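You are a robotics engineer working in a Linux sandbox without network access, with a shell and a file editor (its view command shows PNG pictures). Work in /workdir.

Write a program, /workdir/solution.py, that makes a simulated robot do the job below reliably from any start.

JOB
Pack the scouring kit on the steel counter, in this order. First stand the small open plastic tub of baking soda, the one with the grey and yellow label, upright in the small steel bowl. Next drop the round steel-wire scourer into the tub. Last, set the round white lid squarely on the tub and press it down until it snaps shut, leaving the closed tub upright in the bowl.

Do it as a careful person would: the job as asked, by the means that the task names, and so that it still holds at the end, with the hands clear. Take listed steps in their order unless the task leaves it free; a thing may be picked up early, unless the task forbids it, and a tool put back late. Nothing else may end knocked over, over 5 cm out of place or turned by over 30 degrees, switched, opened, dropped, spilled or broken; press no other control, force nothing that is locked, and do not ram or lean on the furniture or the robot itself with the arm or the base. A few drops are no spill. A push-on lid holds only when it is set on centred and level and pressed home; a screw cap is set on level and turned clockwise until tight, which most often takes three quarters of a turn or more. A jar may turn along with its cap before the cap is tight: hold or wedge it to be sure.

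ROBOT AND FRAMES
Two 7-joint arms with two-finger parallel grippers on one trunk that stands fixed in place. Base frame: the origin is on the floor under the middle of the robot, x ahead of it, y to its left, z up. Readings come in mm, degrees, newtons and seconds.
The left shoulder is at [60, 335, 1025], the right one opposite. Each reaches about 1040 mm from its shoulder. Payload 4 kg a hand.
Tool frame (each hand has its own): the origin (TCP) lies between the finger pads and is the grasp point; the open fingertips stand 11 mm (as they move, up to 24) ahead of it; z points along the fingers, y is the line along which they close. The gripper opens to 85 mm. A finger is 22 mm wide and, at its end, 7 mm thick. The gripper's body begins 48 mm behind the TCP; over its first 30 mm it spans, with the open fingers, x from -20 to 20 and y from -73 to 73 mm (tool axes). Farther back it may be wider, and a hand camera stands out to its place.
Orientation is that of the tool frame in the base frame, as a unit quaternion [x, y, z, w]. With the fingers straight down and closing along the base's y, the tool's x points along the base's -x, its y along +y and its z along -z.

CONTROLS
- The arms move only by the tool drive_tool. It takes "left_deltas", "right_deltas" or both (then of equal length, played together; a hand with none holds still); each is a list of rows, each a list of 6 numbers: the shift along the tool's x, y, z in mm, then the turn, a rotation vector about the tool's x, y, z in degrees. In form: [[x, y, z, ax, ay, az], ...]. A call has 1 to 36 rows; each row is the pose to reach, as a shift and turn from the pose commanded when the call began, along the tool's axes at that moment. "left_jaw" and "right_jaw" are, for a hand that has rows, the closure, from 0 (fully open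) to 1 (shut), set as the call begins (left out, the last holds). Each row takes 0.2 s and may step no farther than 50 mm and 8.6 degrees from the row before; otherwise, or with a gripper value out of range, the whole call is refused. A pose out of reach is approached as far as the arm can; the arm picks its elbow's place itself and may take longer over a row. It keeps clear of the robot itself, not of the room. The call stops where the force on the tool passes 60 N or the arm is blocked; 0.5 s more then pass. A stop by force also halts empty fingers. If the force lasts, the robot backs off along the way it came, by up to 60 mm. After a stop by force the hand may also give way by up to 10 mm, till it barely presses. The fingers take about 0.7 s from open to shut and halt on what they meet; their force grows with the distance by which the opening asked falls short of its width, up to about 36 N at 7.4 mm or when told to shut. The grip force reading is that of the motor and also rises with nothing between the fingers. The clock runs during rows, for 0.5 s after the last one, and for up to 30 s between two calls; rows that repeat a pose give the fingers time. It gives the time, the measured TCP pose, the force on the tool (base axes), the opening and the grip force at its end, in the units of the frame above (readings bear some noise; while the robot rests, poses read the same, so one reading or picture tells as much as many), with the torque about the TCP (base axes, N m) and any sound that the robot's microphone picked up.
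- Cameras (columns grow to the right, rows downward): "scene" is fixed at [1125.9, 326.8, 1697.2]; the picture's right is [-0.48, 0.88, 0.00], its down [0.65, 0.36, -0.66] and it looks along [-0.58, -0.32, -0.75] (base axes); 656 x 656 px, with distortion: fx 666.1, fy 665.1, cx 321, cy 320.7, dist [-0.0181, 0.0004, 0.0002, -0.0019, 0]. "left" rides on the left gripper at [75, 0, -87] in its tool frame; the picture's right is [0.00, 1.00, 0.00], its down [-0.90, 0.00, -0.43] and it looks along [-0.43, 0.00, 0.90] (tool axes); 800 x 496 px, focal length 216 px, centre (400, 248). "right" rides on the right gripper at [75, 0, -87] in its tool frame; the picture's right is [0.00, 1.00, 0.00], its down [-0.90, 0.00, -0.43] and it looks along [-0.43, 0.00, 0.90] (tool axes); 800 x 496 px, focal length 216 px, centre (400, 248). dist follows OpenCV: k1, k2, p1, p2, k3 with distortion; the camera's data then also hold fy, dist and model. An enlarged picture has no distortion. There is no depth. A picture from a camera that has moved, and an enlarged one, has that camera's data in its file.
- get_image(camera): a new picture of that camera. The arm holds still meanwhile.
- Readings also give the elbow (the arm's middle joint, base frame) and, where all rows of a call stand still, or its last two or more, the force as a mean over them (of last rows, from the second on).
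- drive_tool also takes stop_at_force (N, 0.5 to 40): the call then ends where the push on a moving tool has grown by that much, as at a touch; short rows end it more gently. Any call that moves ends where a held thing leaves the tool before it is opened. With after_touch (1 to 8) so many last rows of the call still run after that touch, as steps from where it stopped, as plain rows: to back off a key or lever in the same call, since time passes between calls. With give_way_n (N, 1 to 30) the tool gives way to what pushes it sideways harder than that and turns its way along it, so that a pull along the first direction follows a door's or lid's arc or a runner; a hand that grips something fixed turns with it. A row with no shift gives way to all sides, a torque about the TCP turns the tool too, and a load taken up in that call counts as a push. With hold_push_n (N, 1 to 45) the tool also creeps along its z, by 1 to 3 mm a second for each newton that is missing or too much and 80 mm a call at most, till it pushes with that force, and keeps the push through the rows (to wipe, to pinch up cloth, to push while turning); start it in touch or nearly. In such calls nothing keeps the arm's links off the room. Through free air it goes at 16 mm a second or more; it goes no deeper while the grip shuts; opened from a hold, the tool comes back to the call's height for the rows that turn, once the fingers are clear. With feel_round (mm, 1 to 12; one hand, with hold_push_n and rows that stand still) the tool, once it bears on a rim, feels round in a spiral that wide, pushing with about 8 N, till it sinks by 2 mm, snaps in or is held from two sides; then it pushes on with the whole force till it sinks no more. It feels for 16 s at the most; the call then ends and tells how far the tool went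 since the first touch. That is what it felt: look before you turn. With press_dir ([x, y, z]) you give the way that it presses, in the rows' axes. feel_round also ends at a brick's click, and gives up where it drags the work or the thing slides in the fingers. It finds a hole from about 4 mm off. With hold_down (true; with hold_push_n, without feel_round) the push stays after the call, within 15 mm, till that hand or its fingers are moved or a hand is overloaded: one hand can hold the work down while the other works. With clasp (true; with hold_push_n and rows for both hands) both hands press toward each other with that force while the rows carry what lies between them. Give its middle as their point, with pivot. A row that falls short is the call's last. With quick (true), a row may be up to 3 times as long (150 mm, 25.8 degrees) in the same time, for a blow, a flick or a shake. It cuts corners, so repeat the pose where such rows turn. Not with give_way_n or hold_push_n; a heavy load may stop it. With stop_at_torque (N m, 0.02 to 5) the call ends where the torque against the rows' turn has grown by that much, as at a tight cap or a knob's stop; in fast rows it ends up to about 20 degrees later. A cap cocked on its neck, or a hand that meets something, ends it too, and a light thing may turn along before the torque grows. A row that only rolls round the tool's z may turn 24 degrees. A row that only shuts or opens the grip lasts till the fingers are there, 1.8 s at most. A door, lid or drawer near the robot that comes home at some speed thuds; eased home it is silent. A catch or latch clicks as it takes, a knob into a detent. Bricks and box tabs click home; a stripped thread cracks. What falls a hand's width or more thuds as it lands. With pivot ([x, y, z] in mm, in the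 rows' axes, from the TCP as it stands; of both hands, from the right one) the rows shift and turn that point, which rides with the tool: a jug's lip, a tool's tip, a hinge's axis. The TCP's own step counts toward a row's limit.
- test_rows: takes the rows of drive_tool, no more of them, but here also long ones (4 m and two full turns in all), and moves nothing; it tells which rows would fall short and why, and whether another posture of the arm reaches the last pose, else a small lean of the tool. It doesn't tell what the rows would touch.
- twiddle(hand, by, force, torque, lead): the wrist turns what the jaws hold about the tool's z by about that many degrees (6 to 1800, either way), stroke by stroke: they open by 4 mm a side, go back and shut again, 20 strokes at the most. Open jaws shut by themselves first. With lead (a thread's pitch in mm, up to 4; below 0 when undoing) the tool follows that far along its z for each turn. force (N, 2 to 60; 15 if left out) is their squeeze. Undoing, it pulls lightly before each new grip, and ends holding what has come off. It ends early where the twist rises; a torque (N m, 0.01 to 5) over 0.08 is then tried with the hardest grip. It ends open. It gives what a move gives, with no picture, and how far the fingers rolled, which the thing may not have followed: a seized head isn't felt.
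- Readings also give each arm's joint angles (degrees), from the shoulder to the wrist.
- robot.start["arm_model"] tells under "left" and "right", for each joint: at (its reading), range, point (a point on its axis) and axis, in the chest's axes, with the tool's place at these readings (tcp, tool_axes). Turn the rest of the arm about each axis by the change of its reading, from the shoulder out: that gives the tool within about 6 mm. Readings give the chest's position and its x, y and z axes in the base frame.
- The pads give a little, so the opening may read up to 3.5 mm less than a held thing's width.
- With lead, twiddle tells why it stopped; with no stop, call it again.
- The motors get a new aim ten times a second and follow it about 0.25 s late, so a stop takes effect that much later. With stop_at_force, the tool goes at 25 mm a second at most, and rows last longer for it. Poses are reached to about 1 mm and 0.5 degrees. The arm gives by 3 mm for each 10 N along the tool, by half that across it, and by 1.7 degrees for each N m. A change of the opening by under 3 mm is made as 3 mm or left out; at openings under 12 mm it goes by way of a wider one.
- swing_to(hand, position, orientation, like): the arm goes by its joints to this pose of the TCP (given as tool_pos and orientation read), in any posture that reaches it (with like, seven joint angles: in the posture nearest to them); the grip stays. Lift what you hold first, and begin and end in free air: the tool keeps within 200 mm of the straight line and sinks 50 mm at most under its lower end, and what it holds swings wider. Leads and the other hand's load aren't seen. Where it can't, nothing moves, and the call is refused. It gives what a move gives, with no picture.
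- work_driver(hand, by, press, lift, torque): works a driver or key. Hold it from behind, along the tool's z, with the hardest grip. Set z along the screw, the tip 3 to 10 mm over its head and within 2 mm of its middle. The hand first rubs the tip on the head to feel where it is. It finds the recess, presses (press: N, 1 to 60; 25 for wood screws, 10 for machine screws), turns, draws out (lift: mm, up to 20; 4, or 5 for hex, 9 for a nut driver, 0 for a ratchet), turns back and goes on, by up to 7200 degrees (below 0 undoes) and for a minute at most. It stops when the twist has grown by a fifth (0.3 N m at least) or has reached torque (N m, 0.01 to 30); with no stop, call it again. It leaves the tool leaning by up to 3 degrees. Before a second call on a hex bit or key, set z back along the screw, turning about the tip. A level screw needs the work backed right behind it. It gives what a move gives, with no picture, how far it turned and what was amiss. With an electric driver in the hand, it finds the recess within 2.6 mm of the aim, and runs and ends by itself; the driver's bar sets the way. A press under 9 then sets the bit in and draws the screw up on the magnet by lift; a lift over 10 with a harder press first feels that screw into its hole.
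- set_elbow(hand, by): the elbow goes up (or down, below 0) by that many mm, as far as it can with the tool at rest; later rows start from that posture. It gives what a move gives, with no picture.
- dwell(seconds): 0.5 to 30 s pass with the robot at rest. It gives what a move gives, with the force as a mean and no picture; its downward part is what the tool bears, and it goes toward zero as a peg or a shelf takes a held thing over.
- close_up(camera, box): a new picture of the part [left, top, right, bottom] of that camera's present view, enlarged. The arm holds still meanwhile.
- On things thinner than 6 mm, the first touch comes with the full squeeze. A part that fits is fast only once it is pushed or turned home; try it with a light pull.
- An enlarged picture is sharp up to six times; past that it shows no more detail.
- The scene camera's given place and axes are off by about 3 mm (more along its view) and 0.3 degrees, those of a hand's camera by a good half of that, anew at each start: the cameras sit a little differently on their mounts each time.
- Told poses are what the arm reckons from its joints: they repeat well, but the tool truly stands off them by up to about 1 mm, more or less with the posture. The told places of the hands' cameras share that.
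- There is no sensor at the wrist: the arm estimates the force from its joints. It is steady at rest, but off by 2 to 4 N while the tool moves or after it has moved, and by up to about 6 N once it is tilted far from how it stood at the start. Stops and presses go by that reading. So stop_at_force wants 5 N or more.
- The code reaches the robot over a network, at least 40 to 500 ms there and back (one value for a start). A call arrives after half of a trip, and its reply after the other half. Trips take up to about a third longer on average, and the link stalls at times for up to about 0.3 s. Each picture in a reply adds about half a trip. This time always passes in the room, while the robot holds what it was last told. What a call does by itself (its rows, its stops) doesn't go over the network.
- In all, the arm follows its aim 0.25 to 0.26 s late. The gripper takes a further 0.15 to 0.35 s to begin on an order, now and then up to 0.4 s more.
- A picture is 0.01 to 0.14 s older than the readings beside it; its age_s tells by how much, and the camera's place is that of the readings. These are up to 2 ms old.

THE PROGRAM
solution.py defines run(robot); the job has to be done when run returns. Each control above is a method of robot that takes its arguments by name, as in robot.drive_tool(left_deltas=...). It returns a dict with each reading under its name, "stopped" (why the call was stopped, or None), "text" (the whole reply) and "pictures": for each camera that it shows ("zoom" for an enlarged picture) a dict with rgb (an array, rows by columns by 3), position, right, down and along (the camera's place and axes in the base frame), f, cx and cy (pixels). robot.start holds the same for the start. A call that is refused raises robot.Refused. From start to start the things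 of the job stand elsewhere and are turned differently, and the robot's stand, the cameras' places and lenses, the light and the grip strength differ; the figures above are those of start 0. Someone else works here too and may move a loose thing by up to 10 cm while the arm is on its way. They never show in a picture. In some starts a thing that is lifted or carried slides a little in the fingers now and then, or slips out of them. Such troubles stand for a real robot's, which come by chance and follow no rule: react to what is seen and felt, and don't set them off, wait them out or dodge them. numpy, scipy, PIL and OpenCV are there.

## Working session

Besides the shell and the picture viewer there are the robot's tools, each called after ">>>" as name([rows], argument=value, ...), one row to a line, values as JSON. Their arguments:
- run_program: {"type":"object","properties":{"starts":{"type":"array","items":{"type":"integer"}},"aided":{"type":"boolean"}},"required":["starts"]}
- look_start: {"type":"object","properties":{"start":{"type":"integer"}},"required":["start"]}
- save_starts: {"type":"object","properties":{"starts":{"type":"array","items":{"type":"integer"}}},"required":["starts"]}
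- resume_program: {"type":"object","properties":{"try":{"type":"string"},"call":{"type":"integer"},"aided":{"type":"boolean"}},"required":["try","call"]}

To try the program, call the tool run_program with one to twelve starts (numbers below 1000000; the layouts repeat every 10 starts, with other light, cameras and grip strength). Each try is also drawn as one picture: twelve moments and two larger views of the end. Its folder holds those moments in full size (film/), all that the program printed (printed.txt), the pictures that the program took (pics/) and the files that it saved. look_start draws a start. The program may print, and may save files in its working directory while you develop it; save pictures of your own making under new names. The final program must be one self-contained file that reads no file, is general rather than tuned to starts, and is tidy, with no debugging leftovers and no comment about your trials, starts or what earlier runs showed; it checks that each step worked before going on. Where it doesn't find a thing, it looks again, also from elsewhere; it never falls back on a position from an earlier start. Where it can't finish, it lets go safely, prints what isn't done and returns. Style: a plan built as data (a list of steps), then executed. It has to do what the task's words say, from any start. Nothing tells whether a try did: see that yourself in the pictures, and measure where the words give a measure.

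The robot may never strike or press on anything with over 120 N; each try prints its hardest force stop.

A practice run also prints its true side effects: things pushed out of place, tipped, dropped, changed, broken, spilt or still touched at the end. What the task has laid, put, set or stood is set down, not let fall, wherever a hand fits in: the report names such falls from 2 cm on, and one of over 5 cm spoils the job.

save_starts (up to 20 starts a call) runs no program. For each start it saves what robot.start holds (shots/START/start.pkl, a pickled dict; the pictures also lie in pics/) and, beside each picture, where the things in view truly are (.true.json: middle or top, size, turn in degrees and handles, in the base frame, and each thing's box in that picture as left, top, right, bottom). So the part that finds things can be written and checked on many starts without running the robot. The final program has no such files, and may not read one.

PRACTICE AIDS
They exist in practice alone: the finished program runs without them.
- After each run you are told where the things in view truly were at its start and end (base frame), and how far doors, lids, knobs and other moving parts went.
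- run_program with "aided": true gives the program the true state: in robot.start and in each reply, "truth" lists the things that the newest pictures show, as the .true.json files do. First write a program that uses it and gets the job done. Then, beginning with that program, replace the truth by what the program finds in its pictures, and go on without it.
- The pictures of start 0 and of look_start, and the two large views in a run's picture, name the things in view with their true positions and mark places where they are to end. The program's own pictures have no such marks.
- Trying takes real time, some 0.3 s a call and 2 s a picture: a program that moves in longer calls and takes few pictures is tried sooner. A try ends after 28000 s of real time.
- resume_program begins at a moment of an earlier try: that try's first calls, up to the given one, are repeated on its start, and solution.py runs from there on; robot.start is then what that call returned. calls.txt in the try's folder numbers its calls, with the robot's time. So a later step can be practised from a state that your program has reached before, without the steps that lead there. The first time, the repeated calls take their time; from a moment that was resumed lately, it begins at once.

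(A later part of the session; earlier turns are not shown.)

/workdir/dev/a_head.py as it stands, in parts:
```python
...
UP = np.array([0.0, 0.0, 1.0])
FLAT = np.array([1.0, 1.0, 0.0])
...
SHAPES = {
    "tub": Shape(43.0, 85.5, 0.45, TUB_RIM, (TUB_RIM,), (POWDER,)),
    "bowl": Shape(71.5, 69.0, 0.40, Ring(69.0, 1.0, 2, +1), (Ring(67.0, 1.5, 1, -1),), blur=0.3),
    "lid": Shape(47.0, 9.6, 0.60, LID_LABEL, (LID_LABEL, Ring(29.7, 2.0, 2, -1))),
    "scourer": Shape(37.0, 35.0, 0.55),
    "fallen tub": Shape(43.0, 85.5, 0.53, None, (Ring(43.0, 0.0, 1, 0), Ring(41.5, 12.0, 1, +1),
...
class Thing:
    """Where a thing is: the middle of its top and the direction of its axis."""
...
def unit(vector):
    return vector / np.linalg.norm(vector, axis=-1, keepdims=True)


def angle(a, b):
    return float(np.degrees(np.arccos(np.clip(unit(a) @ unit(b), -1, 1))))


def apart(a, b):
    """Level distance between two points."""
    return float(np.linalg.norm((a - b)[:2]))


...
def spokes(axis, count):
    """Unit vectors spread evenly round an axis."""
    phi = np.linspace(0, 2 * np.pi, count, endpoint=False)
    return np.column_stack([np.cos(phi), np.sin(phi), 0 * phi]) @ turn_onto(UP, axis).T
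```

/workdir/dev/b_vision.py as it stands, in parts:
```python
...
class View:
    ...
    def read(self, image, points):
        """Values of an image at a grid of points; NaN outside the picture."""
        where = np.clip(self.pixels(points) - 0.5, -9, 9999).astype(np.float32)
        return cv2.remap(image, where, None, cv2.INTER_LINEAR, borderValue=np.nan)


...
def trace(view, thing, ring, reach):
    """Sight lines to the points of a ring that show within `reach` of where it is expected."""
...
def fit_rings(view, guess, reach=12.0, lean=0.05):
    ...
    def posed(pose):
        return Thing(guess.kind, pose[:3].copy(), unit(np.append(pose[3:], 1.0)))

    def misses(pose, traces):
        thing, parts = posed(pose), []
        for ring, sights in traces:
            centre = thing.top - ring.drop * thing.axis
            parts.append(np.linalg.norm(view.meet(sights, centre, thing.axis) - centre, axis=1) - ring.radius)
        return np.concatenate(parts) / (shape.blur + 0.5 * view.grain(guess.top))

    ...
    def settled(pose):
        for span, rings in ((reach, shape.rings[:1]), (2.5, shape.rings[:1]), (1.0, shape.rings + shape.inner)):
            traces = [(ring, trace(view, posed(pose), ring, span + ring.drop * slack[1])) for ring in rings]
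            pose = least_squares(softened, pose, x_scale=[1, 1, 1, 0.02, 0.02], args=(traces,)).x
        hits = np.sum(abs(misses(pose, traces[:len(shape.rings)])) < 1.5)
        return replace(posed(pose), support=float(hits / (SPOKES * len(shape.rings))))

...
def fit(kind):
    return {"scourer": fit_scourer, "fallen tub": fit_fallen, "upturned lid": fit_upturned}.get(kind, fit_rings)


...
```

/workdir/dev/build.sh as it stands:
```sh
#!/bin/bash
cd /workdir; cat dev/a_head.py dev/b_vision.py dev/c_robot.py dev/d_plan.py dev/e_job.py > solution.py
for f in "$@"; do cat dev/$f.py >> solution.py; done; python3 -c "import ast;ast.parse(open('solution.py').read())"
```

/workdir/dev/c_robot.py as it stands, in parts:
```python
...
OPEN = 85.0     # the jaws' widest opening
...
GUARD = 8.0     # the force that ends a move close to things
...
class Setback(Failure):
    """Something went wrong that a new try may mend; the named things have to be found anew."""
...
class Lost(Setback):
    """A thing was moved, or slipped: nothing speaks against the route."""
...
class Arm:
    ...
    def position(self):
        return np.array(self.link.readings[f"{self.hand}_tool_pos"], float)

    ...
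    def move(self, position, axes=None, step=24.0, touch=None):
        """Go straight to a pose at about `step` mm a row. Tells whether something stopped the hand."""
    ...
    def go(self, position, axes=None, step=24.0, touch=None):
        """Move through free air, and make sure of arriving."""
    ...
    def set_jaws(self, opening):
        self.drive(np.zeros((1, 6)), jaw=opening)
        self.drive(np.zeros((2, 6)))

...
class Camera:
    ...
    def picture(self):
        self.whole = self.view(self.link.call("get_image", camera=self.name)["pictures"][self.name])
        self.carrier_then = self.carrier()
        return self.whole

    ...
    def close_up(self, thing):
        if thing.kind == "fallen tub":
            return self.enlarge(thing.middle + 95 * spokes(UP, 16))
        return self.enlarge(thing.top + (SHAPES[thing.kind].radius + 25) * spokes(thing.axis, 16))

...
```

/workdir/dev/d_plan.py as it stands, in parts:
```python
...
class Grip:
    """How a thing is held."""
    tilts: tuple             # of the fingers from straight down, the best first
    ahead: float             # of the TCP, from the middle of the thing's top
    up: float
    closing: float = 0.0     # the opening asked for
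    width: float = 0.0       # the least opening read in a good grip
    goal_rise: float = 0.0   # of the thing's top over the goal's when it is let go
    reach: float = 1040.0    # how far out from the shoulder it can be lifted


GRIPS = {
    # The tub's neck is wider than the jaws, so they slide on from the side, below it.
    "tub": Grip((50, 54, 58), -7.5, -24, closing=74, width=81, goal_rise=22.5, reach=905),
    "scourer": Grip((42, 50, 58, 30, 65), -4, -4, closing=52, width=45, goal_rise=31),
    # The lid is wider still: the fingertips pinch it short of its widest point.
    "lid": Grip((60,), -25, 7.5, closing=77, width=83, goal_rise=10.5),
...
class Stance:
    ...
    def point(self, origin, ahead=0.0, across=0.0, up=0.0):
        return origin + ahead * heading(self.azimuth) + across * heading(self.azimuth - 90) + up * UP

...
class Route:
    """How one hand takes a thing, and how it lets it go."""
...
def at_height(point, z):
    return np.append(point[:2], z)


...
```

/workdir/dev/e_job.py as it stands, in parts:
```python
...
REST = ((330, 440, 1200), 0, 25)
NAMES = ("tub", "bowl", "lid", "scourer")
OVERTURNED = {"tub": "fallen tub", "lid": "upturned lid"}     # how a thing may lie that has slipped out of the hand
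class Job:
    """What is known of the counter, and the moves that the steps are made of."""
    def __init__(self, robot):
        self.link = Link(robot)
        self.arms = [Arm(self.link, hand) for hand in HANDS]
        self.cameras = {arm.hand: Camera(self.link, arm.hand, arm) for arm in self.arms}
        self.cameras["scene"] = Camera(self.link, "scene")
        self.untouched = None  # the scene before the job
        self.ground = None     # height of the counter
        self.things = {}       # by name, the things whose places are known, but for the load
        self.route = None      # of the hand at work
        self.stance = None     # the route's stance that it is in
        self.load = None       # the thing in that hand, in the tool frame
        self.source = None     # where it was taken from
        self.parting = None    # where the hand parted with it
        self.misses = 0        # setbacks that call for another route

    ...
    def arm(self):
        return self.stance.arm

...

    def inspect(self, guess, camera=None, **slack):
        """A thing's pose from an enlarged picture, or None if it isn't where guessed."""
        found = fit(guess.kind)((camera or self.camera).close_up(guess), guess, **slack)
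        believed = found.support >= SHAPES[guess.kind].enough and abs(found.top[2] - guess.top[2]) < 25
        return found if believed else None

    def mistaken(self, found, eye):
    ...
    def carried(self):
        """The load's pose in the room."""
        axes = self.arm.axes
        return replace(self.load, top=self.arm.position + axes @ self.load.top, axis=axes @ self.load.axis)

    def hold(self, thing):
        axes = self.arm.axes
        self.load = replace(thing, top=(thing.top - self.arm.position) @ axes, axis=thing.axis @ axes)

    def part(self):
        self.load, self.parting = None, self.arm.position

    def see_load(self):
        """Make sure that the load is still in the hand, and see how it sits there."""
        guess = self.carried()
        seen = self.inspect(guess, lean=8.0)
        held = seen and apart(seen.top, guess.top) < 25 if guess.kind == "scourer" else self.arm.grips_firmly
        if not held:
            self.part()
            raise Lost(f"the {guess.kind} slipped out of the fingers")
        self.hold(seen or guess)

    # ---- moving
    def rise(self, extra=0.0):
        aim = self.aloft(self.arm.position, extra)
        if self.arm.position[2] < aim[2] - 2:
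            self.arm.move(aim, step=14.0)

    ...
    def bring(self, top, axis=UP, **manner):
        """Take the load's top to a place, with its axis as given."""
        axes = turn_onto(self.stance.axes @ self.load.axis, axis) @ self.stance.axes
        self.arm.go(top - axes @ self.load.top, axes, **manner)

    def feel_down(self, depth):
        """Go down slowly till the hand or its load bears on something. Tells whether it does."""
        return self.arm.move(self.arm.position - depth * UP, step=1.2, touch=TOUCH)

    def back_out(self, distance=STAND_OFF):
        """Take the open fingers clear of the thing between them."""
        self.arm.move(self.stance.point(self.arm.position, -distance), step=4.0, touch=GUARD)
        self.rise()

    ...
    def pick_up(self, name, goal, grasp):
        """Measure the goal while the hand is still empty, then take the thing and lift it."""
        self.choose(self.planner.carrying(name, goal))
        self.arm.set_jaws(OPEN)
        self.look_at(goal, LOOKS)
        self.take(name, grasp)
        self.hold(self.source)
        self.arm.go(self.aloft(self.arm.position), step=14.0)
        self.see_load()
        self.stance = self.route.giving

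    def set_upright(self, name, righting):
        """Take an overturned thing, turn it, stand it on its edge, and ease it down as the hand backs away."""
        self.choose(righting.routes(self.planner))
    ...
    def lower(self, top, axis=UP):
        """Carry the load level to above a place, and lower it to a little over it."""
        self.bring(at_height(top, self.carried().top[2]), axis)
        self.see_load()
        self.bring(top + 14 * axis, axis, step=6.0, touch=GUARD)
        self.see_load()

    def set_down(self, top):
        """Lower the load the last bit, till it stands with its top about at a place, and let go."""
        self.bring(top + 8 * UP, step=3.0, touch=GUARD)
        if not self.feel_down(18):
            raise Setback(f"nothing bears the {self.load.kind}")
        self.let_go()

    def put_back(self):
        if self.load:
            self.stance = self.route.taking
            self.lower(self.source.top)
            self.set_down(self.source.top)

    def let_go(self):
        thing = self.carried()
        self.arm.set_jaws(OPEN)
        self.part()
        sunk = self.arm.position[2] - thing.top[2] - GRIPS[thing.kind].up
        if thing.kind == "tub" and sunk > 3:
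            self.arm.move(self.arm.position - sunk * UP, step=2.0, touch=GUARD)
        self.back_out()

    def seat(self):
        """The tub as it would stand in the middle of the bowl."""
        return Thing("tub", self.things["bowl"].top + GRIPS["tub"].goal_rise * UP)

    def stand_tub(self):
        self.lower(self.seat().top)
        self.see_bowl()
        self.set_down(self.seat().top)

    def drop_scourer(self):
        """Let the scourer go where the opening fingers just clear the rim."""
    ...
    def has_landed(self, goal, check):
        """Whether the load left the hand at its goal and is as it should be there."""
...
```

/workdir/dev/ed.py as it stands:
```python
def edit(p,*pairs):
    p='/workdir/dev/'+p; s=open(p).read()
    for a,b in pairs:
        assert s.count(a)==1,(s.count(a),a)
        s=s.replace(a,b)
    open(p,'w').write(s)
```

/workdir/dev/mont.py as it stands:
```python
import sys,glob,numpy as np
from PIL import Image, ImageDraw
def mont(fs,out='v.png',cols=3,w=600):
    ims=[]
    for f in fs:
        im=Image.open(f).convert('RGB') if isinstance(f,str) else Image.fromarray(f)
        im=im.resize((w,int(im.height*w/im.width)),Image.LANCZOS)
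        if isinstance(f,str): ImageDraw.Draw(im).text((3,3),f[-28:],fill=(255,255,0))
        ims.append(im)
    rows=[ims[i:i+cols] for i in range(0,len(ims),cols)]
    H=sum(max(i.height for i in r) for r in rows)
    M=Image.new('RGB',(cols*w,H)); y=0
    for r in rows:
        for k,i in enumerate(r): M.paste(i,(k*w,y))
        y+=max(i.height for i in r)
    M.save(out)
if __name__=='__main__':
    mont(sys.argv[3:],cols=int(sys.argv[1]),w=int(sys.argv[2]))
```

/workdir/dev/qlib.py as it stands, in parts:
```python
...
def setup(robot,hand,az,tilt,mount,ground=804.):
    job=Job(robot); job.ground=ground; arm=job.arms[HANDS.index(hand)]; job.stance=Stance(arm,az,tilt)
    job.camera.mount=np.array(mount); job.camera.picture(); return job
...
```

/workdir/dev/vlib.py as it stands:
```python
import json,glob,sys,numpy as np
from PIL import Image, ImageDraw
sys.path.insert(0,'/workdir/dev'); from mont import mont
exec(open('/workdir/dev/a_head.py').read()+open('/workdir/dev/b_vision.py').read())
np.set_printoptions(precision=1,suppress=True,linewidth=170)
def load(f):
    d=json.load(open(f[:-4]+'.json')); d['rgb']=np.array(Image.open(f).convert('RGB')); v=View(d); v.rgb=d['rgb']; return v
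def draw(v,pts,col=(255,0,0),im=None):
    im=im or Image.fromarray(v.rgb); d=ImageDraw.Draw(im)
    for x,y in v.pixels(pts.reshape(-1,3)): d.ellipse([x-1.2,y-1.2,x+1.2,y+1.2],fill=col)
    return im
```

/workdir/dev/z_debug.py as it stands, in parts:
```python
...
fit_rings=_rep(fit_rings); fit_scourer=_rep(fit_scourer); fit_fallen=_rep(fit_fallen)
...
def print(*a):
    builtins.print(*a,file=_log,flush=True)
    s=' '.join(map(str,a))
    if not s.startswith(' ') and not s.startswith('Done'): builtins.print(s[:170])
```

>>> run_program(starts=[27,29,42,43,44,45,46,47,48,49,50,51], aided=true)

```text
start 27: the program ran to its end; ended at 413 s after 215 calls; force stops 0; side effects: none; picture: runs/046_start27/film.png
truly, at the start (base frame, mm): baking soda tub middle [827.0, -165.0, 847.0], turned 49.0 degrees; small steel bowl middle [798.0, 170.0, 839.0], turned -80.0 degrees; steel scourer middle [741.0, -327.0, 822.0], turned -34.0 degrees; lid middle [624.0, 300.0, 809.0], turned -90.0 degrees
truly, at the end (base frame, mm): baking soda tub middle [794.0, 170.0, 853.0], turned -44.0 degrees; small steel bowl middle [794.0, 170.0, 839.0], turned -79.0 degrees; steel scourer middle [791.0, 170.0, 849.0]
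[36] after slip [ 812.4 -155.2  971.1] ('tub', [692.0, -146.0, 844.0], 86)
Trying again to stand the tub in the bowl: the tub slipped out of the fingers.
Setting the fallen tub right.
righted [687.0, -153.0, 847.0] 0
END snap True ('tub', [794.0, 170.0, 853.0], 1) ('bowl', [794.0, 170.0, 839.0], 0) ('lid', [793.0, 170.0, 895.0], 1)

start 29: the program ran to its end; ended at 304 s after 163 calls; force stops 0; side effects: none; picture: runs/046_start29/film.png
truly, at the start (base frame, mm): baking soda tub middle [731.0, -91.0, 847.0], turned -61.0 degrees; small steel bowl middle [928.0, 161.0, 839.0], turned 102.0 degrees; steel scourer middle [853.0, -106.0, 822.0], turned -32.0 degrees; lid middle [639.0, 250.0, 809.0], turned -90.0 degrees
truly, at the end (base frame, mm): baking soda tub middle [922.0, 163.0, 853.0], turned -37.0 degrees; small steel bowl middle [922.0, 163.0, 839.0], turned 103.0 degrees; steel scourer middle [919.0, 164.0, 851.0]
Trying again to drop the scourer into the tub: the scourer is not where it was.
END snap True ('tub', [922.0, 163.0, 853.0], 0) ('bowl', [922.0, 163.0, 839.0], 0) ('lid', [922.0, 163.0, 895.0], 0)

start 42: the program ran to its end; ended at 279 s after 188 calls; force stops 0; side effects: small steel bowl was pushed out of place; tub is still touched; picture: runs/046_start42/film.png
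truly, at the start (base frame, mm): baking soda tub middle [797.0, -9.0, 847.0], turned -98.0 degrees; small steel bowl middle [808.0, 171.0, 839.0], turned 39.0 degrees; steel scourer middle [540.0, -329.0, 822.0], turned 13.0 degrees; lid middle [539.0, 300.0, 809.0], turned -90.0 degrees
truly, at the end (base frame, mm): baking soda tub middle [728.0, 54.0, 848.0], turned -136.0 degrees; small steel bowl middle [820.0, 229.0, 839.0], turned 34.0 degrees; steel scourer middle [540.0, -329.0, 822.0], turned 13.0 degrees; lid middle [539.0, 300.0, 809.0], turned -90.0 degrees
[35] after slip [790.6  -7.5 967.7] ('tub', [751.0, 78.0, 844.0], 86)
Trying again to stand the tub in the bowl: the tub slipped out of the fingers.
Setting the fallen tub right.
righted [730.0, 52.0, 847.0] 0
Trying again to stand the tub in the bowl: the bowl is not where it was.
Trying again to stand the tub in the bowl: the left hand was stopped on its way.
Trying again to stand the tub in the bowl: the left hand was stopped on its way.
Trying again to stand the tub in the bowl: the left hand was stopped on its way.
Trying again to stand the tub in the bowl: the left hand was stopped on its way.
Trying again to stand the tub in the bowl: the left hand was stopped on its way.
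Trying again to stand the tub in the bowl: the left hand was stopped on its way.
Trying again to stand the tub in the bowl: the left hand was stopped on its way.
Trying again to stand the tub in the bowl: the left hand was stopped on its way.
Trying again to stand the tub in the bowl: the left hand was stopped on its way.
Not done (too many tries): stand the tub in the bowl; drop the scourer into the tub; snap the lid onto the tub
The hands are not clear: the left hand was stopped on its way.

start 43: the program ran to its end; ended at 208 s after 141 calls; force stops 0; side effects: none; picture: runs/046_start43/film.png
truly, at the start (base frame, mm): baking soda tub middle [654.0, -219.0, 847.0], turned -14.0 degrees; small steel bowl middle [810.0, 90.0, 839.0], turned -25.0 degrees; steel scourer middle [670.0, -90.0, 822.0], turned 31.0 degrees; lid middle [513.0, 200.0, 809.0], turned -90.0 degrees
truly, at the end (base frame, mm): baking soda tub middle [803.0, 90.0, 853.0], turned 5.0 degrees; small steel bowl middle [803.0, 90.0, 839.0], turned -27.0 degrees; steel scourer middle [803.0, 90.0, 856.0]
END snap True ('tub', [803.0, 90.0, 853.0], 0) ('bowl', [803.0, 90.0, 839.0], 0) ('lid', [803.0, 90.0, 895.0], 0)

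start 44: the program ran to its end; ended at 203 s after 135 calls; force stops 0; side effects: none; picture: runs/046_start44/film.png
truly, at the start (base frame, mm): baking soda tub middle [693.0, 85.0, 847.0], turned -143.0 degrees; small steel bowl middle [865.0, 295.0, 839.0], turned -118.0 degrees; steel scourer middle [824.0, -186.0, 822.0], turned -128.0 degrees
truly, at the end (base frame, mm): baking soda tub middle [860.0, 297.0, 853.0], turned -142.0 degrees; small steel bowl middle [860.0, 297.0, 839.0], turned -118.0 degrees; steel scourer middle [861.0, 297.0, 870.0]
END snap True ('tub', [860.0, 297.0, 853.0], 0) ('bowl', [860.0, 297.0, 839.0], 0) ('lid', [860.0, 297.0, 895.0], 0)

start 45: the program ran to its end; ended at 197 s after 136 calls; force stops 0; side effects: none; picture: runs/046_start45/film.png
truly, at the start (base frame, mm): baking soda tub middle [620.0, 0.0, 847.0], turned -171.0 degrees; small steel bowl middle [763.0, -36.0, 839.0], turned -91.0 degrees; steel scourer middle [762.0, -475.0, 822.0], turned 82.0 degrees; lid middle [668.0, 200.0, 809.0], turned -90.0 degrees
truly, at the end (base frame, mm): baking soda tub middle [759.0, -40.0, 853.0], turned -170.0 degrees; small steel bowl middle [759.0, -40.0, 839.0], turned -91.0 degrees; steel scourer middle [760.0, -40.0, 853.0]
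END snap True ('tub', [759.0, -40.0, 853.0], 0) ('bowl', [759.0, -40.0, 839.0], 0) ('lid', [759.0, -40.0, 895.0], 0)

start 46: the program ran to its end; ended at 251 s after 162 calls; force stops 0; side effects: none; picture: runs/046_start46/film.png
truly, at the start (base frame, mm): baking soda tub middle [968.0, -35.0, 847.0], turned -25.0 degrees; small steel bowl middle [771.0, 132.0, 839.0], turned -29.0 degrees; steel scourer middle [814.0, -54.0, 822.0], turned 29.0 degrees
truly, at the end (base frame, mm): baking soda tub middle [769.0, 131.0, 853.0], turned -1.0 degrees; small steel bowl middle [770.0, 132.0, 839.0], turned -28.0 degrees; steel scourer middle [766.0, 130.0, 851.0]
Trying again to drop the scourer into the tub: the scourer is not where it was.
END snap True ('tub', [769.0, 131.0, 853.0], 2) ('bowl', [770.0, 132.0, 839.0], 0) ('lid', [769.0, 131.0, 895.0], 2)

start 47: the program ran to its end; ended at 286 s after 193 calls; force stops 0; side effects: none; picture: runs/046_start47/film.png
truly, at the start (base frame, mm): baking soda tub middle [827.0, -165.0, 847.0], turned 49.0 degrees; small steel bowl middle [798.0, 170.0, 839.0], turned -80.0 degrees; steel scourer middle [741.0, -327.0, 822.0], turned -34.0 degrees
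truly, at the end (base frame, mm): baking soda tub middle [793.0, 166.0, 853.0], turned 70.0 degrees; small steel bowl middle [793.0, 166.0, 839.0], turned -82.0 degrees; steel scourer middle [792.0, 166.0, 870.0]
[37] after slip [ 813.3 -155.1  970.4] ('tub', [839.0, -162.0, 847.0], 0)
Trying again to stand the tub in the bowl: the tub slipped out of the fingers.
Trying again to drop the scourer into the tub: the scourer is not where it was.
END snap True ('tub', [793.0, 166.0, 853.0], 1) ('bowl', [793.0, 166.0, 839.0], 0) ('lid', [793.0, 165.0, 895.0], 1)

start 48: the program ran to its end; ended at 441 s after 279 calls; force stops 0; side effects: none; picture: runs/046_start48/film.png
truly, at the start (base frame, mm): baking soda tub middle [712.0, -172.0, 847.0], turned 130.0 degrees; small steel bowl middle [762.0, 263.0, 839.0], turned -17.0 degrees; steel scourer middle [421.0, -304.0, 822.0], turned 135.0 degrees; lid middle [518.0, 250.0, 809.0], turned -90.0 degrees
truly, at the end (base frame, mm): baking soda tub middle [769.0, 285.0, 853.0], turned 84.0 degrees; small steel bowl middle [769.0, 286.0, 839.0], turned -21.0 degrees; steel scourer middle [769.0, 285.0, 851.0]
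[37] after slip [741.7 149.5 969.4] ('tub', [655.0, 197.0, 844.0], 86)
Trying again to stand the tub in the bowl: the tub slipped out of the fingers.
Setting the fallen tub right.
righted [637.0, 187.0, 847.0] 0
[209] after slip [507.2 234.1 968.6] ('lid', [519.0, 251.0, 809.0], 0)
Trying again to snap the lid onto the tub: the lid slipped out of the fingers.
squared: off [-1.   0.4  5.1] tilt [-4.1  0.1]
END snap True ('tub', [769.0, 285.0, 853.0], 1) ('bowl', [769.0, 286.0, 839.0], 0) ('lid', [769.0, 284.0, 895.0], 1)

start 49: the program ran to its end; ended at 252 s after 149 calls; force stops 0; side effects: none; picture: runs/046_start49/film.png
truly, at the start (base frame, mm): baking soda tub middle [731.0, -91.0, 847.0], turned -61.0 degrees; small steel bowl middle [928.0, 161.0, 839.0], turned 102.0 degrees; steel scourer middle [853.0, -106.0, 822.0], turned -32.0 degrees
truly, at the end (base frame, mm): baking soda tub middle [923.0, 161.0, 853.0], turned -40.0 degrees; small steel bowl middle [924.0, 161.0, 839.0], turned 103.0 degrees; steel scourer middle [922.0, 162.0, 851.0]
squared: off [-0.3 -1.4  5. ] tilt [-1.9 -3.2]
END snap True ('tub', [923.0, 161.0, 853.0], 2) ('bowl', [924.0, 161.0, 839.0], 0) ('lid', [922.0, 161.0, 895.0], 2)

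start 50: the program ran to its end; ended at 239 s after 141 calls; force stops 0; side effects: none; picture: runs/046_start50/film.png
truly, at the start (base frame, mm): baking soda tub middle [787.0, -154.0, 847.0], turned -60.0 degrees; small steel bowl middle [851.0, 103.0, 839.0], turned -41.0 degrees; steel scourer middle [667.0, -2.0, 822.0], turned 145.0 degrees; lid middle [675.0, 300.0, 809.0], turned -90.0 degrees
truly, at the end (base frame, mm): baking soda tub middle [846.0, 99.0, 853.0], turned -38.0 degrees; small steel bowl middle [846.0, 99.0, 839.0], turned -42.0 degrees; steel scourer middle [847.0, 100.0, 857.0]
END snap True ('tub', [846.0, 99.0, 853.0], 1) ('bowl', [846.0, 99.0, 839.0], 0) ('lid', [847.0, 99.0, 895.0], 1)

start 51: the program ran to its end; ended at 295 s after 159 calls; force stops 0; side effects: none; picture: runs/046_start51/film.png
truly, at the start (base frame, mm): baking soda tub middle [802.0, -23.0, 847.0], turned -35.0 degrees; small steel bowl middle [534.0, 158.0, 839.0], turned -38.0 degrees; steel scourer middle [649.0, -311.0, 822.0], turned 45.0 degrees
truly, at the end (base frame, mm): baking soda tub middle [529.0, 154.0, 853.0], turned -35.0 degrees; small steel bowl middle [529.0, 154.0, 839.0], turned -39.0 degrees; steel scourer middle [529.0, 153.0, 870.0]
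Trying again to drop the scourer into the tub: the scourer is not where it was.
END snap True ('tub', [529.0, 154.0, 853.0], 2) ('bowl', [529.0, 154.0, 839.0], 0) ('lid', [529.0, 153.0, 895.0], 2)
```

```bash
cd /workdir; cp dev/[a-e]_*.py dev/old/; for s in 27 29 42 43 44 45 46 47 48 49 50 51; do echo -n "$s: "; grep -E "^  [0-9]+\.[0-9] |^     load|left the tool|after slip" runs/046_start$s/log.txt | head -3 | cut -c1-75 | sed -E 's/ +/ /g' | tr '\n' '|'; echo; done; grep -vE "see (tub|lid|bowl|fallen tub) 0\.[0-4]" runs/046_start42/log.txt | cut -c1-140 | sed -n 13,62p
```

```text
27:  83.1 22.3 -90.0 -33.75| [34] stop [812.4, -155.2, 971.1] F [-0.4, -1.3, 0.8] w 74.4 0.1 the held|[36] after slip [ 812.4 -155.2 971.1] ('tub', [692.0, -146.0, 844.0], 86)|
29:  83.3 32.1 -90.0 -33.75| load [ 7.3 -0.5 23.5] w 83.3 gf 31.9| load [ 6.3 0.3 23.7] w 83.3 gf 32.0|
42:  83.2 31.7 -90.0 -11.25| [33] stop [790.6, -7.5, 967.7] F [-1.9, -4.1, -2.0] w 74.5 0.0 the held |[35] after slip [790.6 -7.5 967.7] ('tub', [751.0, 78.0, 844.0], 86)|
43:  83.2 31.9 -90.0 -33.75| load [ 7.8 -0.2 10.8] w 85.2 gf 38.4| load [ 7.6 0.5 10.9] w 85.2 gf 38.6|
44:  83.2 22.0 -90.0 -11.25| load [ 7.3 -0.1 23.6] w 83.2 gf 22.7| load [ 6.7 0.4 23.9] w 83.2 gf 22.4|
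45:  83.5 23.3 -90.0 33.75| load [ 7.5 -0.1 23.6] w 83.5 gf 22.7| load [ 6.8 0.1 23.7] w 83.5 gf 22.7|
46:  82.8 42.4 -90.0 11.25| load [ 7.7 0.1 22.8] w 82.8 gf 42.2| load [ 7. 0.3 22.9] w 82.8 gf 42.3|
47:  83.2 18.6 -90.0 -33.75| [34] stop [813.6, -155.1, 958.0] F [1.3, -1.3, -0.3] w 74.5 0.1 the held|[37] after slip [ 813.3 -155.1 970.4] ('tub', [839.0, -162.0, 847.0], 0)|
48:  82.8 16.7 -90.0 -33.75| load [ 7.5 -0.1 24. ] w 84.4 gf 20.4| [35] stop [741.7, 149.5, 969.4] F [-0.8, -2.2, 0.0] w 74.4 0.1 the held |
49:  83.2 25.1 -90.0 -33.75| load [ 7.3 -0.7 23.4] w 83.2 gf 25.2| load [ 6.8 -0.2 23.7] w 83.2 gf 25.4|
50:  83.3 35.1 -90.0 11.25| load [ 8. 0.3 23.7] w 83.3 gf 34.2| load [ 7.2 0.2 23.9] w 83.3 gf 34.8|
51:  83.1 27.4 -90.0 33.75| load [ 7.7 -0. 24.6] w 83.1 gf 27.5| load [ 7.9 -0. 24.5] w 83.1 gf 28.0|
  83.2 31.7 -90.0 -11.25
   [33] stop [790.6, -7.5, 967.7] F [-1.9, -4.1, -2.0] w 74.5 0.0 the held thing left the tool; the comman 
[35] after slip [790.6  -7.5 967.7] ('tub', [751.0, 78.0, 844.0], 86)
Trying again to stand the tub in the bowl: the tub slipped out of the fingers.
   [52] see tub 0.84 [552.6 219.1 836. ] lean [-0. -0.] err [-198.4  141.1   -8. ] tilt 86 
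   [54] see fallen tub 0.88 [750.8  79.3 843.5] lean 120 err [-0.2  1.3 -0.5] tilt 86 
Setting the fallen tub right.
 [57] route right [   0.    35.  -112.7] [33.8 70.1  0. ] cost 13.9 ground 803.2
   [61] see fallen tub 0.89 [750.2  78.5 843.5] lean 120 err [-0.8  0.5 -0.5] tilt 86 
   [63] see fallen tub 0.84 [750.6  77.9 843.5] lean 120 err [-0.4 -0.1 -0.5] tilt 86 
   [65] see fallen tub 0.78 [750.6  78.3 843.5] lean 120 err [-0.4  0.3 -0.5] tilt 86 
  79.1 38.0 -90.0 0
   [74] stop [723.6, 48.6, 841.3] F [3.0, -0.4, -1.3] w 78.8 38.1 the force on the tool changed by as much 
righted [730.0, 52.0, 847.0] 0
   [86] see tub 1.00 [728.9  53.6 847.8] lean [0. 0.] err [-1.1  1.6  0.8] tilt 0 
 [89] route left [-11.2  50.    0. ] [-11.2  50.    0. ] cost 0.6 ground 803.2
Trying again to stand the tub in the bowl: the bowl is not where it was.
   [107] see bowl 0.85 [814.9 228.  840.2] lean [0. 0.] err [-3.1  2.   1.2] tilt 0 
 [110] route left [-11.2  50.    0. ] [-11.2  50.    0. ] cost 0.5 ground 803.2
   [115] see bowl 1.00 [817.8 227.8 838.7] lean [0.  0.1] err [-0.2  1.8 -0.3] tilt 0 
   [117] see tub 1.00 [729.8  52.4 846.3] lean [ 0.2 -0.1] err [-0.2  0.4 -0.7] tilt 0 
   [120] see tub 1.00 [729.9  52.8 846.4] lean [-0.2 -0. ] err [-0.1  0.8 -0.6] tilt 0 
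   [122] see tub 0.96 [730.3  52.9 846. ] lean [ 0.2 -0. ] err [ 0.3  0.9 -1. ] tilt 0 
   [124] see tub 0.89 [730.3  52.9 846. ] lean [1.1 0.2] err [ 0.3  0.9 -1. ] tilt 0 
  82.4 30.5 -90.0 -11.25
     load [ 7.4  0.1 24. ] w 84.5 gf 37.4
     load [ 7.1  0.  24.1] w 84.5 gf 37.3
   [134] stop [810.6, 229.4, 898.4] F [-1.8, -3.6, -1.7] w 84.5 37.4 the force on the tool changed by as much 
     load [ 7.1  0.3 24.1] w 84.5 gf 37.9
Trying again to stand the tub in the bowl: the left hand was stopped on its way.
     load [ 7.1  0.3 24.1] w 84.5 gf 37.0
   [140] stop [724.4, 53.8, 894.3] F [-1.3, -5.4, -4.4] w 84.5 37.1 the force on the tool changed by as much 
     load [ 7.   0.1 24.1] w 84.5 gf 37.0
Trying again to stand the tub in the bowl: the left hand was stopped on its way.
     load [ 7.1  0.3 24.1] w 84.5 gf 36.7
   [146] stop [724.3, 55.0, 893.7] F [-1.6, -4.6, -2.1] w 84.5 37.3 the force on the tool changed by as much 
     load [ 7.   0.1 24.1] w 84.5 gf 36.7
Trying again to stand the tub in the bowl: the left hand was stopped on its way.
     load [ 7.2  0.3 24.1] w 84.5 gf 37.0
   [152] stop [724.0, 54.4, 893.5] F [0.6, -3.6, -3.0] w 84.5 37.1 the force on the tool changed by as much 
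     load [ 7.1  0.1 24.1] w 84.5 gf 37.4
Trying again to stand the tub in the bowl: the left hand was stopped on its way.
     load [ 7.1  0.3 24.1] w 84.5 gf 36.8
   [158] stop [724.8, 55.1, 893.4] F [-3.1, -4.1, -3.2] w 84.5 37.3 the force on the tool changed by as much 
     load [ 7.1  0.  24.1] w 84.5 gf 36.9
Trying again to stand the tub in the bowl: the left hand was stopped on its way.
     load [ 7.1  0.3 24.1] w 84.5 gf 37.0
   [164] stop [724.4, 54.4, 893.6] F [-0.8, -4.2, -2.3] w 84.5 37.0 the force on the tool changed by as much 
     load [ 7.   0.3 24.2] w 84.5 gf 36.7
Trying again to stand the tub in the bowl: the left hand was stopped on its way.
```

```bash
cd /workdir && grep -B1 "     load" runs/046_start42/log.txt | head -5 | cut -c1-140; grep -B1 "     load" runs/046_start48/log.txt | head -2| cut -c1-140; grep -B1 "     load" runs/046_start43/log.txt | head -2| cut -c1-140; ls runs/046_start42/pics | grep png | tail -42 | head -14 | tr '\n' ' '; ls runs/046_start48/pics | grep png | sed -n 17,24p | tr '\n' ' '
```

```text
   [131] see tub 0.25 [734.   58.4 954.2] lean [ 0.2 -0.8] err [ 3.   5.4 31.2] tilt 5 
     load [ 7.4  0.1 24. ] w 84.5 gf 37.4
   [133] see tub 0.24 [820.8 226.7 960.4] lean [0.6 0.5] err [ 0.8 -2.3 37.4] tilt 6 
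     load [ 7.1  0.  24.1] w 84.5 gf 37.3
--
   [34] see tub 0.42 [ 696.3 -167.3  942.8] lean [ 13.2 -13. ] err [-13.7   1.7  20.8] tilt 4 
     load [ 7.5 -0.1 24. ] w 84.4 gf 20.4
   [35] see tub 0.68 [ 653.6 -218.9  937.2] lean [2.4 1.2] err [-0.4  0.1 -0.8] tilt 2 
     load [ 7.8 -0.2 10.8] w 85.2 gf 38.4
114_zoom.png 117_zoom.png 119_zoom.png 120_scene.png 124_left.png 125_right.png 126_scene.png 127_zoom.png 136_zoom.png 138_zoom.png 141_zoom.png 144_zoom.png 146_zoom.png 154_zoom.png 034_zoom.png 043_zoom.png 045_zoom.png 046_scene.png 050_zoom.png 053_zoom.png 055_zoom.png 060_left.png 
```

```bash
cd /workdir && python3 dev/mont.py 3 520 runs/046_start42/pics/154_zoom.png runs/046_start48/pics/043_zoom.png $(ls runs/046_start43/pics/04[0-6]_zoom.png | head -1)
```

```text
(no output)
```

View /workdir/v.png

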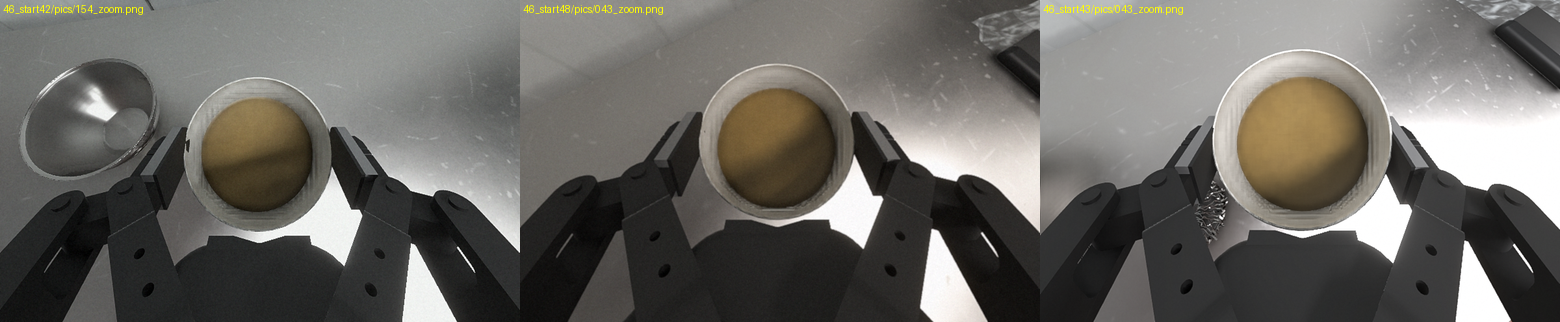

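```bash
cd /workdir; python3 - <<'E'
import sys; sys.path.insert(0,'dev')
from ed import edit
edit('d_plan.py',
('''    reach: float = 1040.0 ''','''    sags: tuple = (0,)       # how far it may have slid down in the fingers
    reach: float = 1040.0 '''),
('goal_rise=22.5, reach=905','goal_rise=22.5, sags=(0, 14, 28), reach=905'))
edit('e_job.py',
('''    def inspect(self, guess, camera=None, **slack):
        """A thing's pose from an enlarged picture, or None if it isn't where guessed."""
        found = fit(guess.kind)((camera or self.camera).close_up(guess), guess, **slack)
        believed = found.support >= SHAPES[guess.kind].enough and abs(found.top[2] - guess.top[2]) < 25
        return found if believed else None
''','''    def inspect(self, guess, camera=None, sags=(0,), **slack):
        """A thing's pose from an enlarged picture, or None if it isn't where guessed, or lower by one of the sags."""
        view = (camera or self.camera).close_up(guess)
        fits = [fit(guess.kind)(view, replace(guess, top=guess.top - sag * UP), **slack) for sag in sags]
        found = max(fits, key=lambda found: found.support)
        believed = found.support >= SHAPES[guess.kind].enough and -25 < guess.top[2] - found.top[2] < 25 + max(sags)
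        return found if believed else None
'''),
('''        seen = self.inspect(guess, lean=8.0)
        held =''','''        seen = self.inspect(guess, sags=GRIPS[guess.kind].sags, lean=8.0)
        held ='''),
('''            self.part()
            raise Lost(f"the {guess.kind} slipped out of the fingers")
''','''            self.part()
            self.bowl_home = self.bowl_home or self.things.get("bowl")
            raise Lost(f"the {guess.kind} slipped out of the fingers")
'''),
('''        self.misses = 0  ''','''        self.bowl_home = None  # the bowl as it stood before anything fell
        self.misses = 0  '''),
('''        self.see_load()
        self.stance = self.route.giving

    def set_upright''','''        self.see_load()
        self.rise(self.sag())
        self.stance = self.route.giving

    def set_upright'''),
('''    def part(self):''','''    def sag(self):
        """How far the load has slid down in the fingers."""
        return self.arm.position[2] - self.carried().top[2] - GRIPS[self.load.kind].up

    def part(self):'''),
('''    def set_down(self, top):
        """Lower the load the last bit, till it stands with its top about at a place, and let go."""
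        self.bring(top + 8 * UP, step=3.0, touch=GUARD)
        if not self.feel_down(18):
            raise Setback(f"nothing bears the {self.load.kind}")
        self.let_go()

    def put_back(self):
        if self.load:
            self.stance = self.route.taking
            self.lower(self.source.top)
            self.set_down(self.source.top)

    def let_go(self):
        thing = self.carried()
        self.arm.set_jaws(OPEN)
        self.part()
        sunk = self.arm.position[2] - thing.top[2] - GRIPS[thing.kind].up
        if thing.kind == "tub" and sunk > 3:
            self.arm.move(self.arm.position - sunk * UP, step=2.0, touch=GUARD)
        self.back_out()
''','''    def put_back(self):
        """Set the load down where it was taken from."""
        if self.load:
            self.stance = self.route.taking
            place = self.source.top - self.stance.axes @ self.load.top
            self.arm.move(at_height(place, self.arm.position[2]), self.stance.axes)
            self.arm.move(place - 2 * UP, step=3.0, touch=GUARD)
            self.let_go()

    def let_go(self):
        """Open the jaws and back out; from a tub, below its neck."""
        sag = self.sag() if self.load.kind == "tub" else 0.0
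        self.arm.set_jaws(OPEN)
        self.part()
        if sag > 3:
            self.arm.move(self.arm.position - sag * UP, step=2.0, touch=2 * GUARD)
        self.back_out()
'''),
('''        self.set_down(self.seat().top)

''','''        self.bring(self.seat().top + 8 * UP, step=3.0, touch=GUARD)
        self.restore_bowl()
        if not self.feel_down(18):
            raise Setback("nothing bears the tub")
        self.let_go()

    def restore_bowl(self):
        """If a fall has knocked the bowl aside, slide it back with the tub that hangs in it."""
        bowl = self.things["bowl"]
        if self.bowl_home and apart(self.bowl_home.top, bowl.top) > 25:
            way = FLAT * (self.bowl_home.top - bowl.top)
            home = self.arm.position + way
            self.arm.move(home + BOWL_PLAY * unit(way), step=3.0, touch=2 * GUARD)
            self.arm.move(self.arm.position - BOWL_PLAY * unit(way), step=3.0)
            self.things["bowl"] = replace(bowl, top=at_height(self.carried().top, bowl.top[2]))

'''),
('''            home = self.arm.position + way
            self.arm.move(home + BOWL_PLAY * unit(way), step=3.0, touch=2 * GUARD)
''','''            self.arm.move(self.arm.position + way + BOWL_PLAY * unit(way), step=3.0, touch=2 * GUARD)
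'''),
('''NAMES = (''','''BOWL_PLAY = 8.0     # between the bowl's wall and the foot of a tub that hangs just over its seat
NAMES = ('''))
E
cat > dev/t19.py <<'E'
exec(open('/workdir/dev/vlib.py').read())
for f,g in (('runs/046_start42/pics/154_zoom.png',(731,53,993)),('runs/046_start48/pics/043_zoom.png',(710,-169,993)),('runs/046_start43/pics/043_zoom.png',(654,-219,993)),('runs/046_start44/pics/041_zoom.png',(693,85,993))):
    try: v=load(f)
    except Exception as e: print(e); continue
    for s in (0,14,28):
        t=fit_rings(v,Thing('tub',np.array(g,float)-s*UP),lean=8.); print(f[9:16],s,round(t.support,2),t.middle,round(t.lean,1))
E
python3 dev/t19.py; sed -n 128,136p runs/046_start42/calls.txt | tr '\n' ';'; grep mount runs/046_start42/log.txt
```

```text
start42 0 0.39 [718.2  62.5 944.8] 16.8
start42 14 0.82 [732.9  48.5 926.7] 15.3
start42 28 0.61 [727.1  54.1 923. ] 10.6
start48 0 0.34 [ 704.2 -173.9  935. ] 8.7
start48 14 0.78 [ 710.4 -168.9  923.3] 3.2
start48 28 0.78 [ 710.4 -168.9  923.3] 3.3
start43 0 0.68 [ 650.2 -218.7  939.7] 2.7
start43 14 0.97 [ 650.2 -218.7  939.6] 3.2
start43 28 0.97 [ 650.2 -218.7  939.6] 3.2
[Errno 2] No such file or directory: 'runs/046_start44/pics/041_zoom.json'
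128 198.9 s drive_tool;129 199.9 s drive_tool;130 202.0 s drive_tool;131 202.1 s close_up;132 204.7 s drive_tool;133 204.8 s close_up;134 209.0 s drive_tool;135 210.7 s drive_tool;136 210.8 s close_up;   mount left [ 74.4  -0.3 -83.5] 0.64
   mount right [ 74.3   0.6 -87.9] 0.67
```

```bash
cd /workdir && cat > dev/t19.py <<'E'
exec(open('/workdir/dev/vlib.py').read())
ims=[]
for f,g in (('runs/046_start42/pics/154_zoom.png',(731,53,993)),):
    v=load(f); print(v.eye)
    for s in (14,21,28):
        t=fit_rings(v,Thing('tub',np.array(g,float)-s*UP),lean=8.); print(f[9:16],s,round(t.support,2),t.middle,t.top,np.degrees(t.axis[:2]))
        im=draw(v,t.top+42.3*spokes(t.axis,40)); im=draw(v,t.top-28.5*t.axis+39.25*spokes(t.axis,40),(0,0,255),im); ims.append(np.array(im)[90:390,240:560])
mont(ims,cols=3,w=520)
E
python3 dev/t19.py
```

```text
[ 705.5   56.8 1082.2]
start42 14 0.82 [732.9  48.5 926.7] [723.7  55.1 967.9] [-12.2   8.9]
start42 21 0.82 [729.5  53.2 924. ] [727.7  52.8 966.7] [-2.4 -0.5]
start42 28 0.61 [727.1  54.1 923. ] [734.3  51.  965. ] [ 9.7 -4.2]
```

View /workdir/v.png

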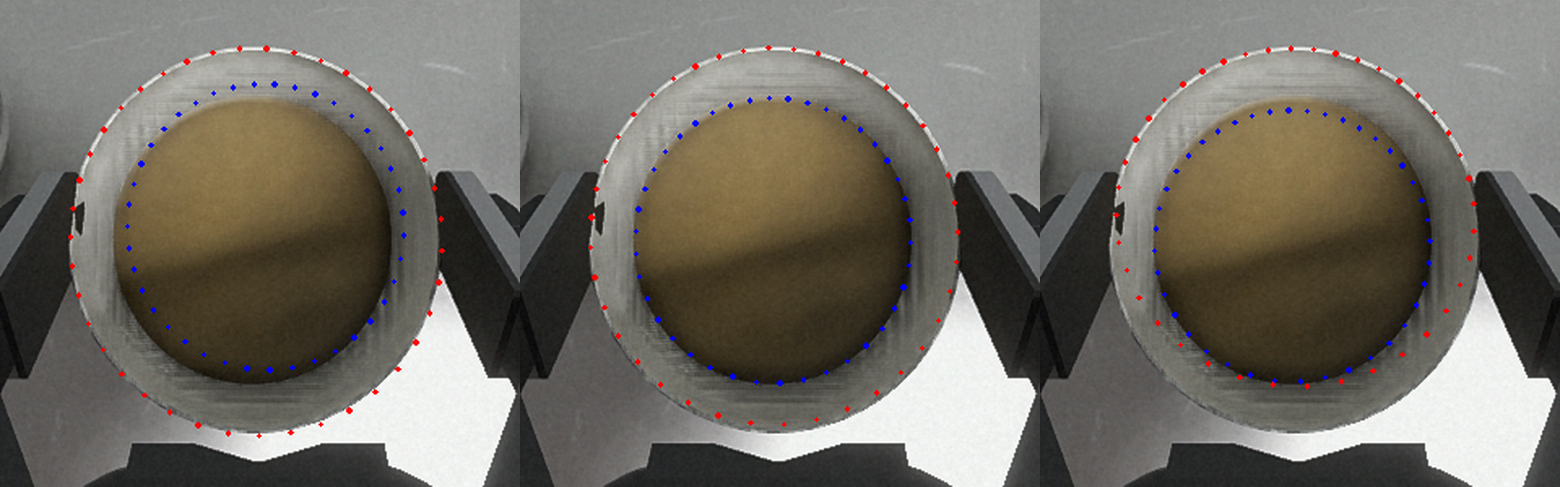

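```bash
cd /workdir && cat > dev/t19.py <<'E'
exec(open('/workdir/dev/vlib.py').read())
for f,g in (('runs/046_start42/pics/154_zoom.png',(731,53,993)),('runs/046_start42/pics/156_zoom.png',(818,228,993)),('runs/046_start48/pics/043_zoom.png',(710,-169,993)),('runs/046_start43/pics/043_zoom.png',(654,-219,993)),('runs/046_start44/pics/043_zoom.png',(693,85,993)),('runs/046_start49/pics/043_zoom.png',(731,-91,993))):
    try: v=load(f)
    except Exception as e: print(e); continue
    o=[]
    for s in (0,14,28):
        t=fit_rings(v,Thing('tub',np.array(g,float)-s*UP),lean=8.); o.append(f'{t.support:.2f} {t.middle} {t.lean:.1f}')
    print(f[9:16],*o,sep=' | ')
E
python3 dev/t19.py; python3 - <<'E'
import sys; sys.path.insert(0,'dev')
from ed import edit
edit('b_vision.py',
('''        for span, rings in ((reach, shape.rings[:1]), (2.5, shape.rings[:1]), (1.0, shape.rings + shape.inner)):
            traces = [(ring, trace(view, posed(pose), ring, span + ring.drop * slack[1])) for ring in rings]
''','''        for span, rings in ((reach, shape.rings[:1]), (2.5, shape.rings[:1] + shape.inner),
                            (1.0, shape.rings + shape.inner)):
            traces = [(ring, trace(view, posed(pose), ring, span + ring.drop * slack[1])) for ring in rings]
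'''),
('''        hits = np.sum(abs(misses(pose, traces[:len(shape.rings)])) < 1.5)
''','''        hits = sum(np.sum(abs(misses(pose, [(ring, sights)])) < 1.5) * (0.3 if ring in shape.inner else 1.0)
                   for ring, sights in traces)
'''))
E
python3 dev/t19.py
```

```text
start42 | 0.39 [718.2  62.5 944.8] 16.8 | 0.82 [732.9  48.5 926.7] 15.3 | 0.61 [727.1  54.1 923. ] 10.6
start42 | 0.50 [807.7 222.3 939.4] 20.3 | 0.88 [818.4 229.2 924.4] 5.8 | 0.88 [818.4 229.2 924.3] 5.7
start48 | 0.34 [ 704.2 -173.9  935. ] 8.7 | 0.78 [ 710.4 -168.9  923.3] 3.2 | 0.78 [ 710.4 -168.9  923.3] 3.3
start43 | 0.68 [ 650.2 -218.7  939.7] 2.7 | 0.97 [ 650.2 -218.7  939.6] 3.2 | 0.97 [ 650.2 -218.7  939.6] 3.2
[Errno 2] No such file or directory: 'runs/046_start44/pics/043_zoom.json'
start49 | 0.79 [733.2 -90.4 948.8] 1.4 | 0.79 [733.2 -90.4 948.8] 1.4 | 0.92 [744.8 -96.7 915.8] 23.4
start42 | 0.41 [718.3  62.5 944.7] 16.6 | 0.92 [728.5  53.  926. ] 3.4 | 0.72 [727.2  54.2 923. ] 10.5
start42 | 0.55 [806.8 223.8 940.1] 18.8 | 1.10 [818.4 229.2 924.4] 5.7 | 1.11 [818.4 229.2 924.3] 5.7
start48 | 0.77 [ 709.7 -169.   922.9] 5.3 | 0.97 [ 709.7 -169.   922.9] 5.3 | 0.99 [ 710.3 -168.9  923.3] 3.3
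start43 | 1.26 [ 650.2 -218.7  939.6] 3.2 | 1.26 [ 650.2 -218.7  939.6] 3.2 | 1.27 [ 650.2 -218.7  939.6] 3.1
[Errno 2] No such file or directory: 'runs/046_start44/pics/043_zoom.json'
start49 | 1.07 [733.2 -90.4 948.8] 1.5 | 1.07 [733.2 -90.4 948.8] 1.4 | 0.91 [744.8 -96.7 915.8] 23.4
```

```bash
cd /workdir && python3 - <<'E'
import sys; sys.path.insert(0,'dev')
from ed import edit
edit('e_job.py',('key=lambda found: found.support)','key=lambda found: found.support - angle(found.axis, guess.axis) / 50)'))
E
cat > dev/q9.py <<'E'
def run(robot):
    job=setup(robot,'left',-11.25,50,[74.4,-0.3,-83.5],803.3); arm=job.arm
    job.cameras['scene'].picture(); job.cameras['right'].picture()
    job.things={'bowl':Thing('bowl',np.array([817.8,227.8,873.2]))}; job.bowl_home=Thing('bowl',np.array([808,171,873.2]))
    job.route=Route(0,job.stance,job.stance,[])
    job.source=Thing('tub',np.array([730,53,889.])); job.hold(Thing('tub',job.stance.point(arm.position,7.5,up=24)))
    job.see_load(); print('sag',job.sag()); job.rise(job.sag())
    job.stand_tub(); job.cameras['scene'].picture(); print('after',T('tub'),T('bowl'),job.things['bowl'].top)
    print(job.has_landed('bowl',Job.tub_stands),T('tub'),T('bowl'))
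E
dev/build.sh z_debug qlib q9; sed -n 130,131p runs/046_start42/calls.txt
```

```text
130 202.0 s drive_tool
131 202.1 s close_up
```

>>> resume_program(try="046_start42", call=130, aided=true)

```text
start 42: the program ran to its end; ended at 237 s after 26 calls; force stops 0; side effects: none; picture: runs/047_start42/film.png
truly, at the start (base frame, mm): baking soda tub middle [797.0, -9.0, 847.0], turned -98.0 degrees; small steel bowl middle [808.0, 171.0, 839.0], turned 39.0 degrees; steel scourer middle [540.0, -329.0, 822.0], turned 13.0 degrees; lid middle [539.0, 300.0, 809.0], turned -90.0 degrees
truly, at the end (base frame, mm): baking soda tub middle [808.0, 183.0, 853.0], turned -111.0 degrees; small steel bowl middle [808.0, 185.0, 839.0], turned 40.0 degrees; steel scourer middle [540.0, -329.0, 822.0], turned 13.0 degrees; lid middle [539.0, 300.0, 809.0], turned -90.0 degrees
sag 28.843077046195845
after ([808.0, 183.0, 853.0], 7) ([808.0, 185.0, 839.0], 0) [808.9 170.5 873.2]
False ([808.0, 183.0, 853.0], 7) ([808.0, 185.0, 839.0], 0)
```

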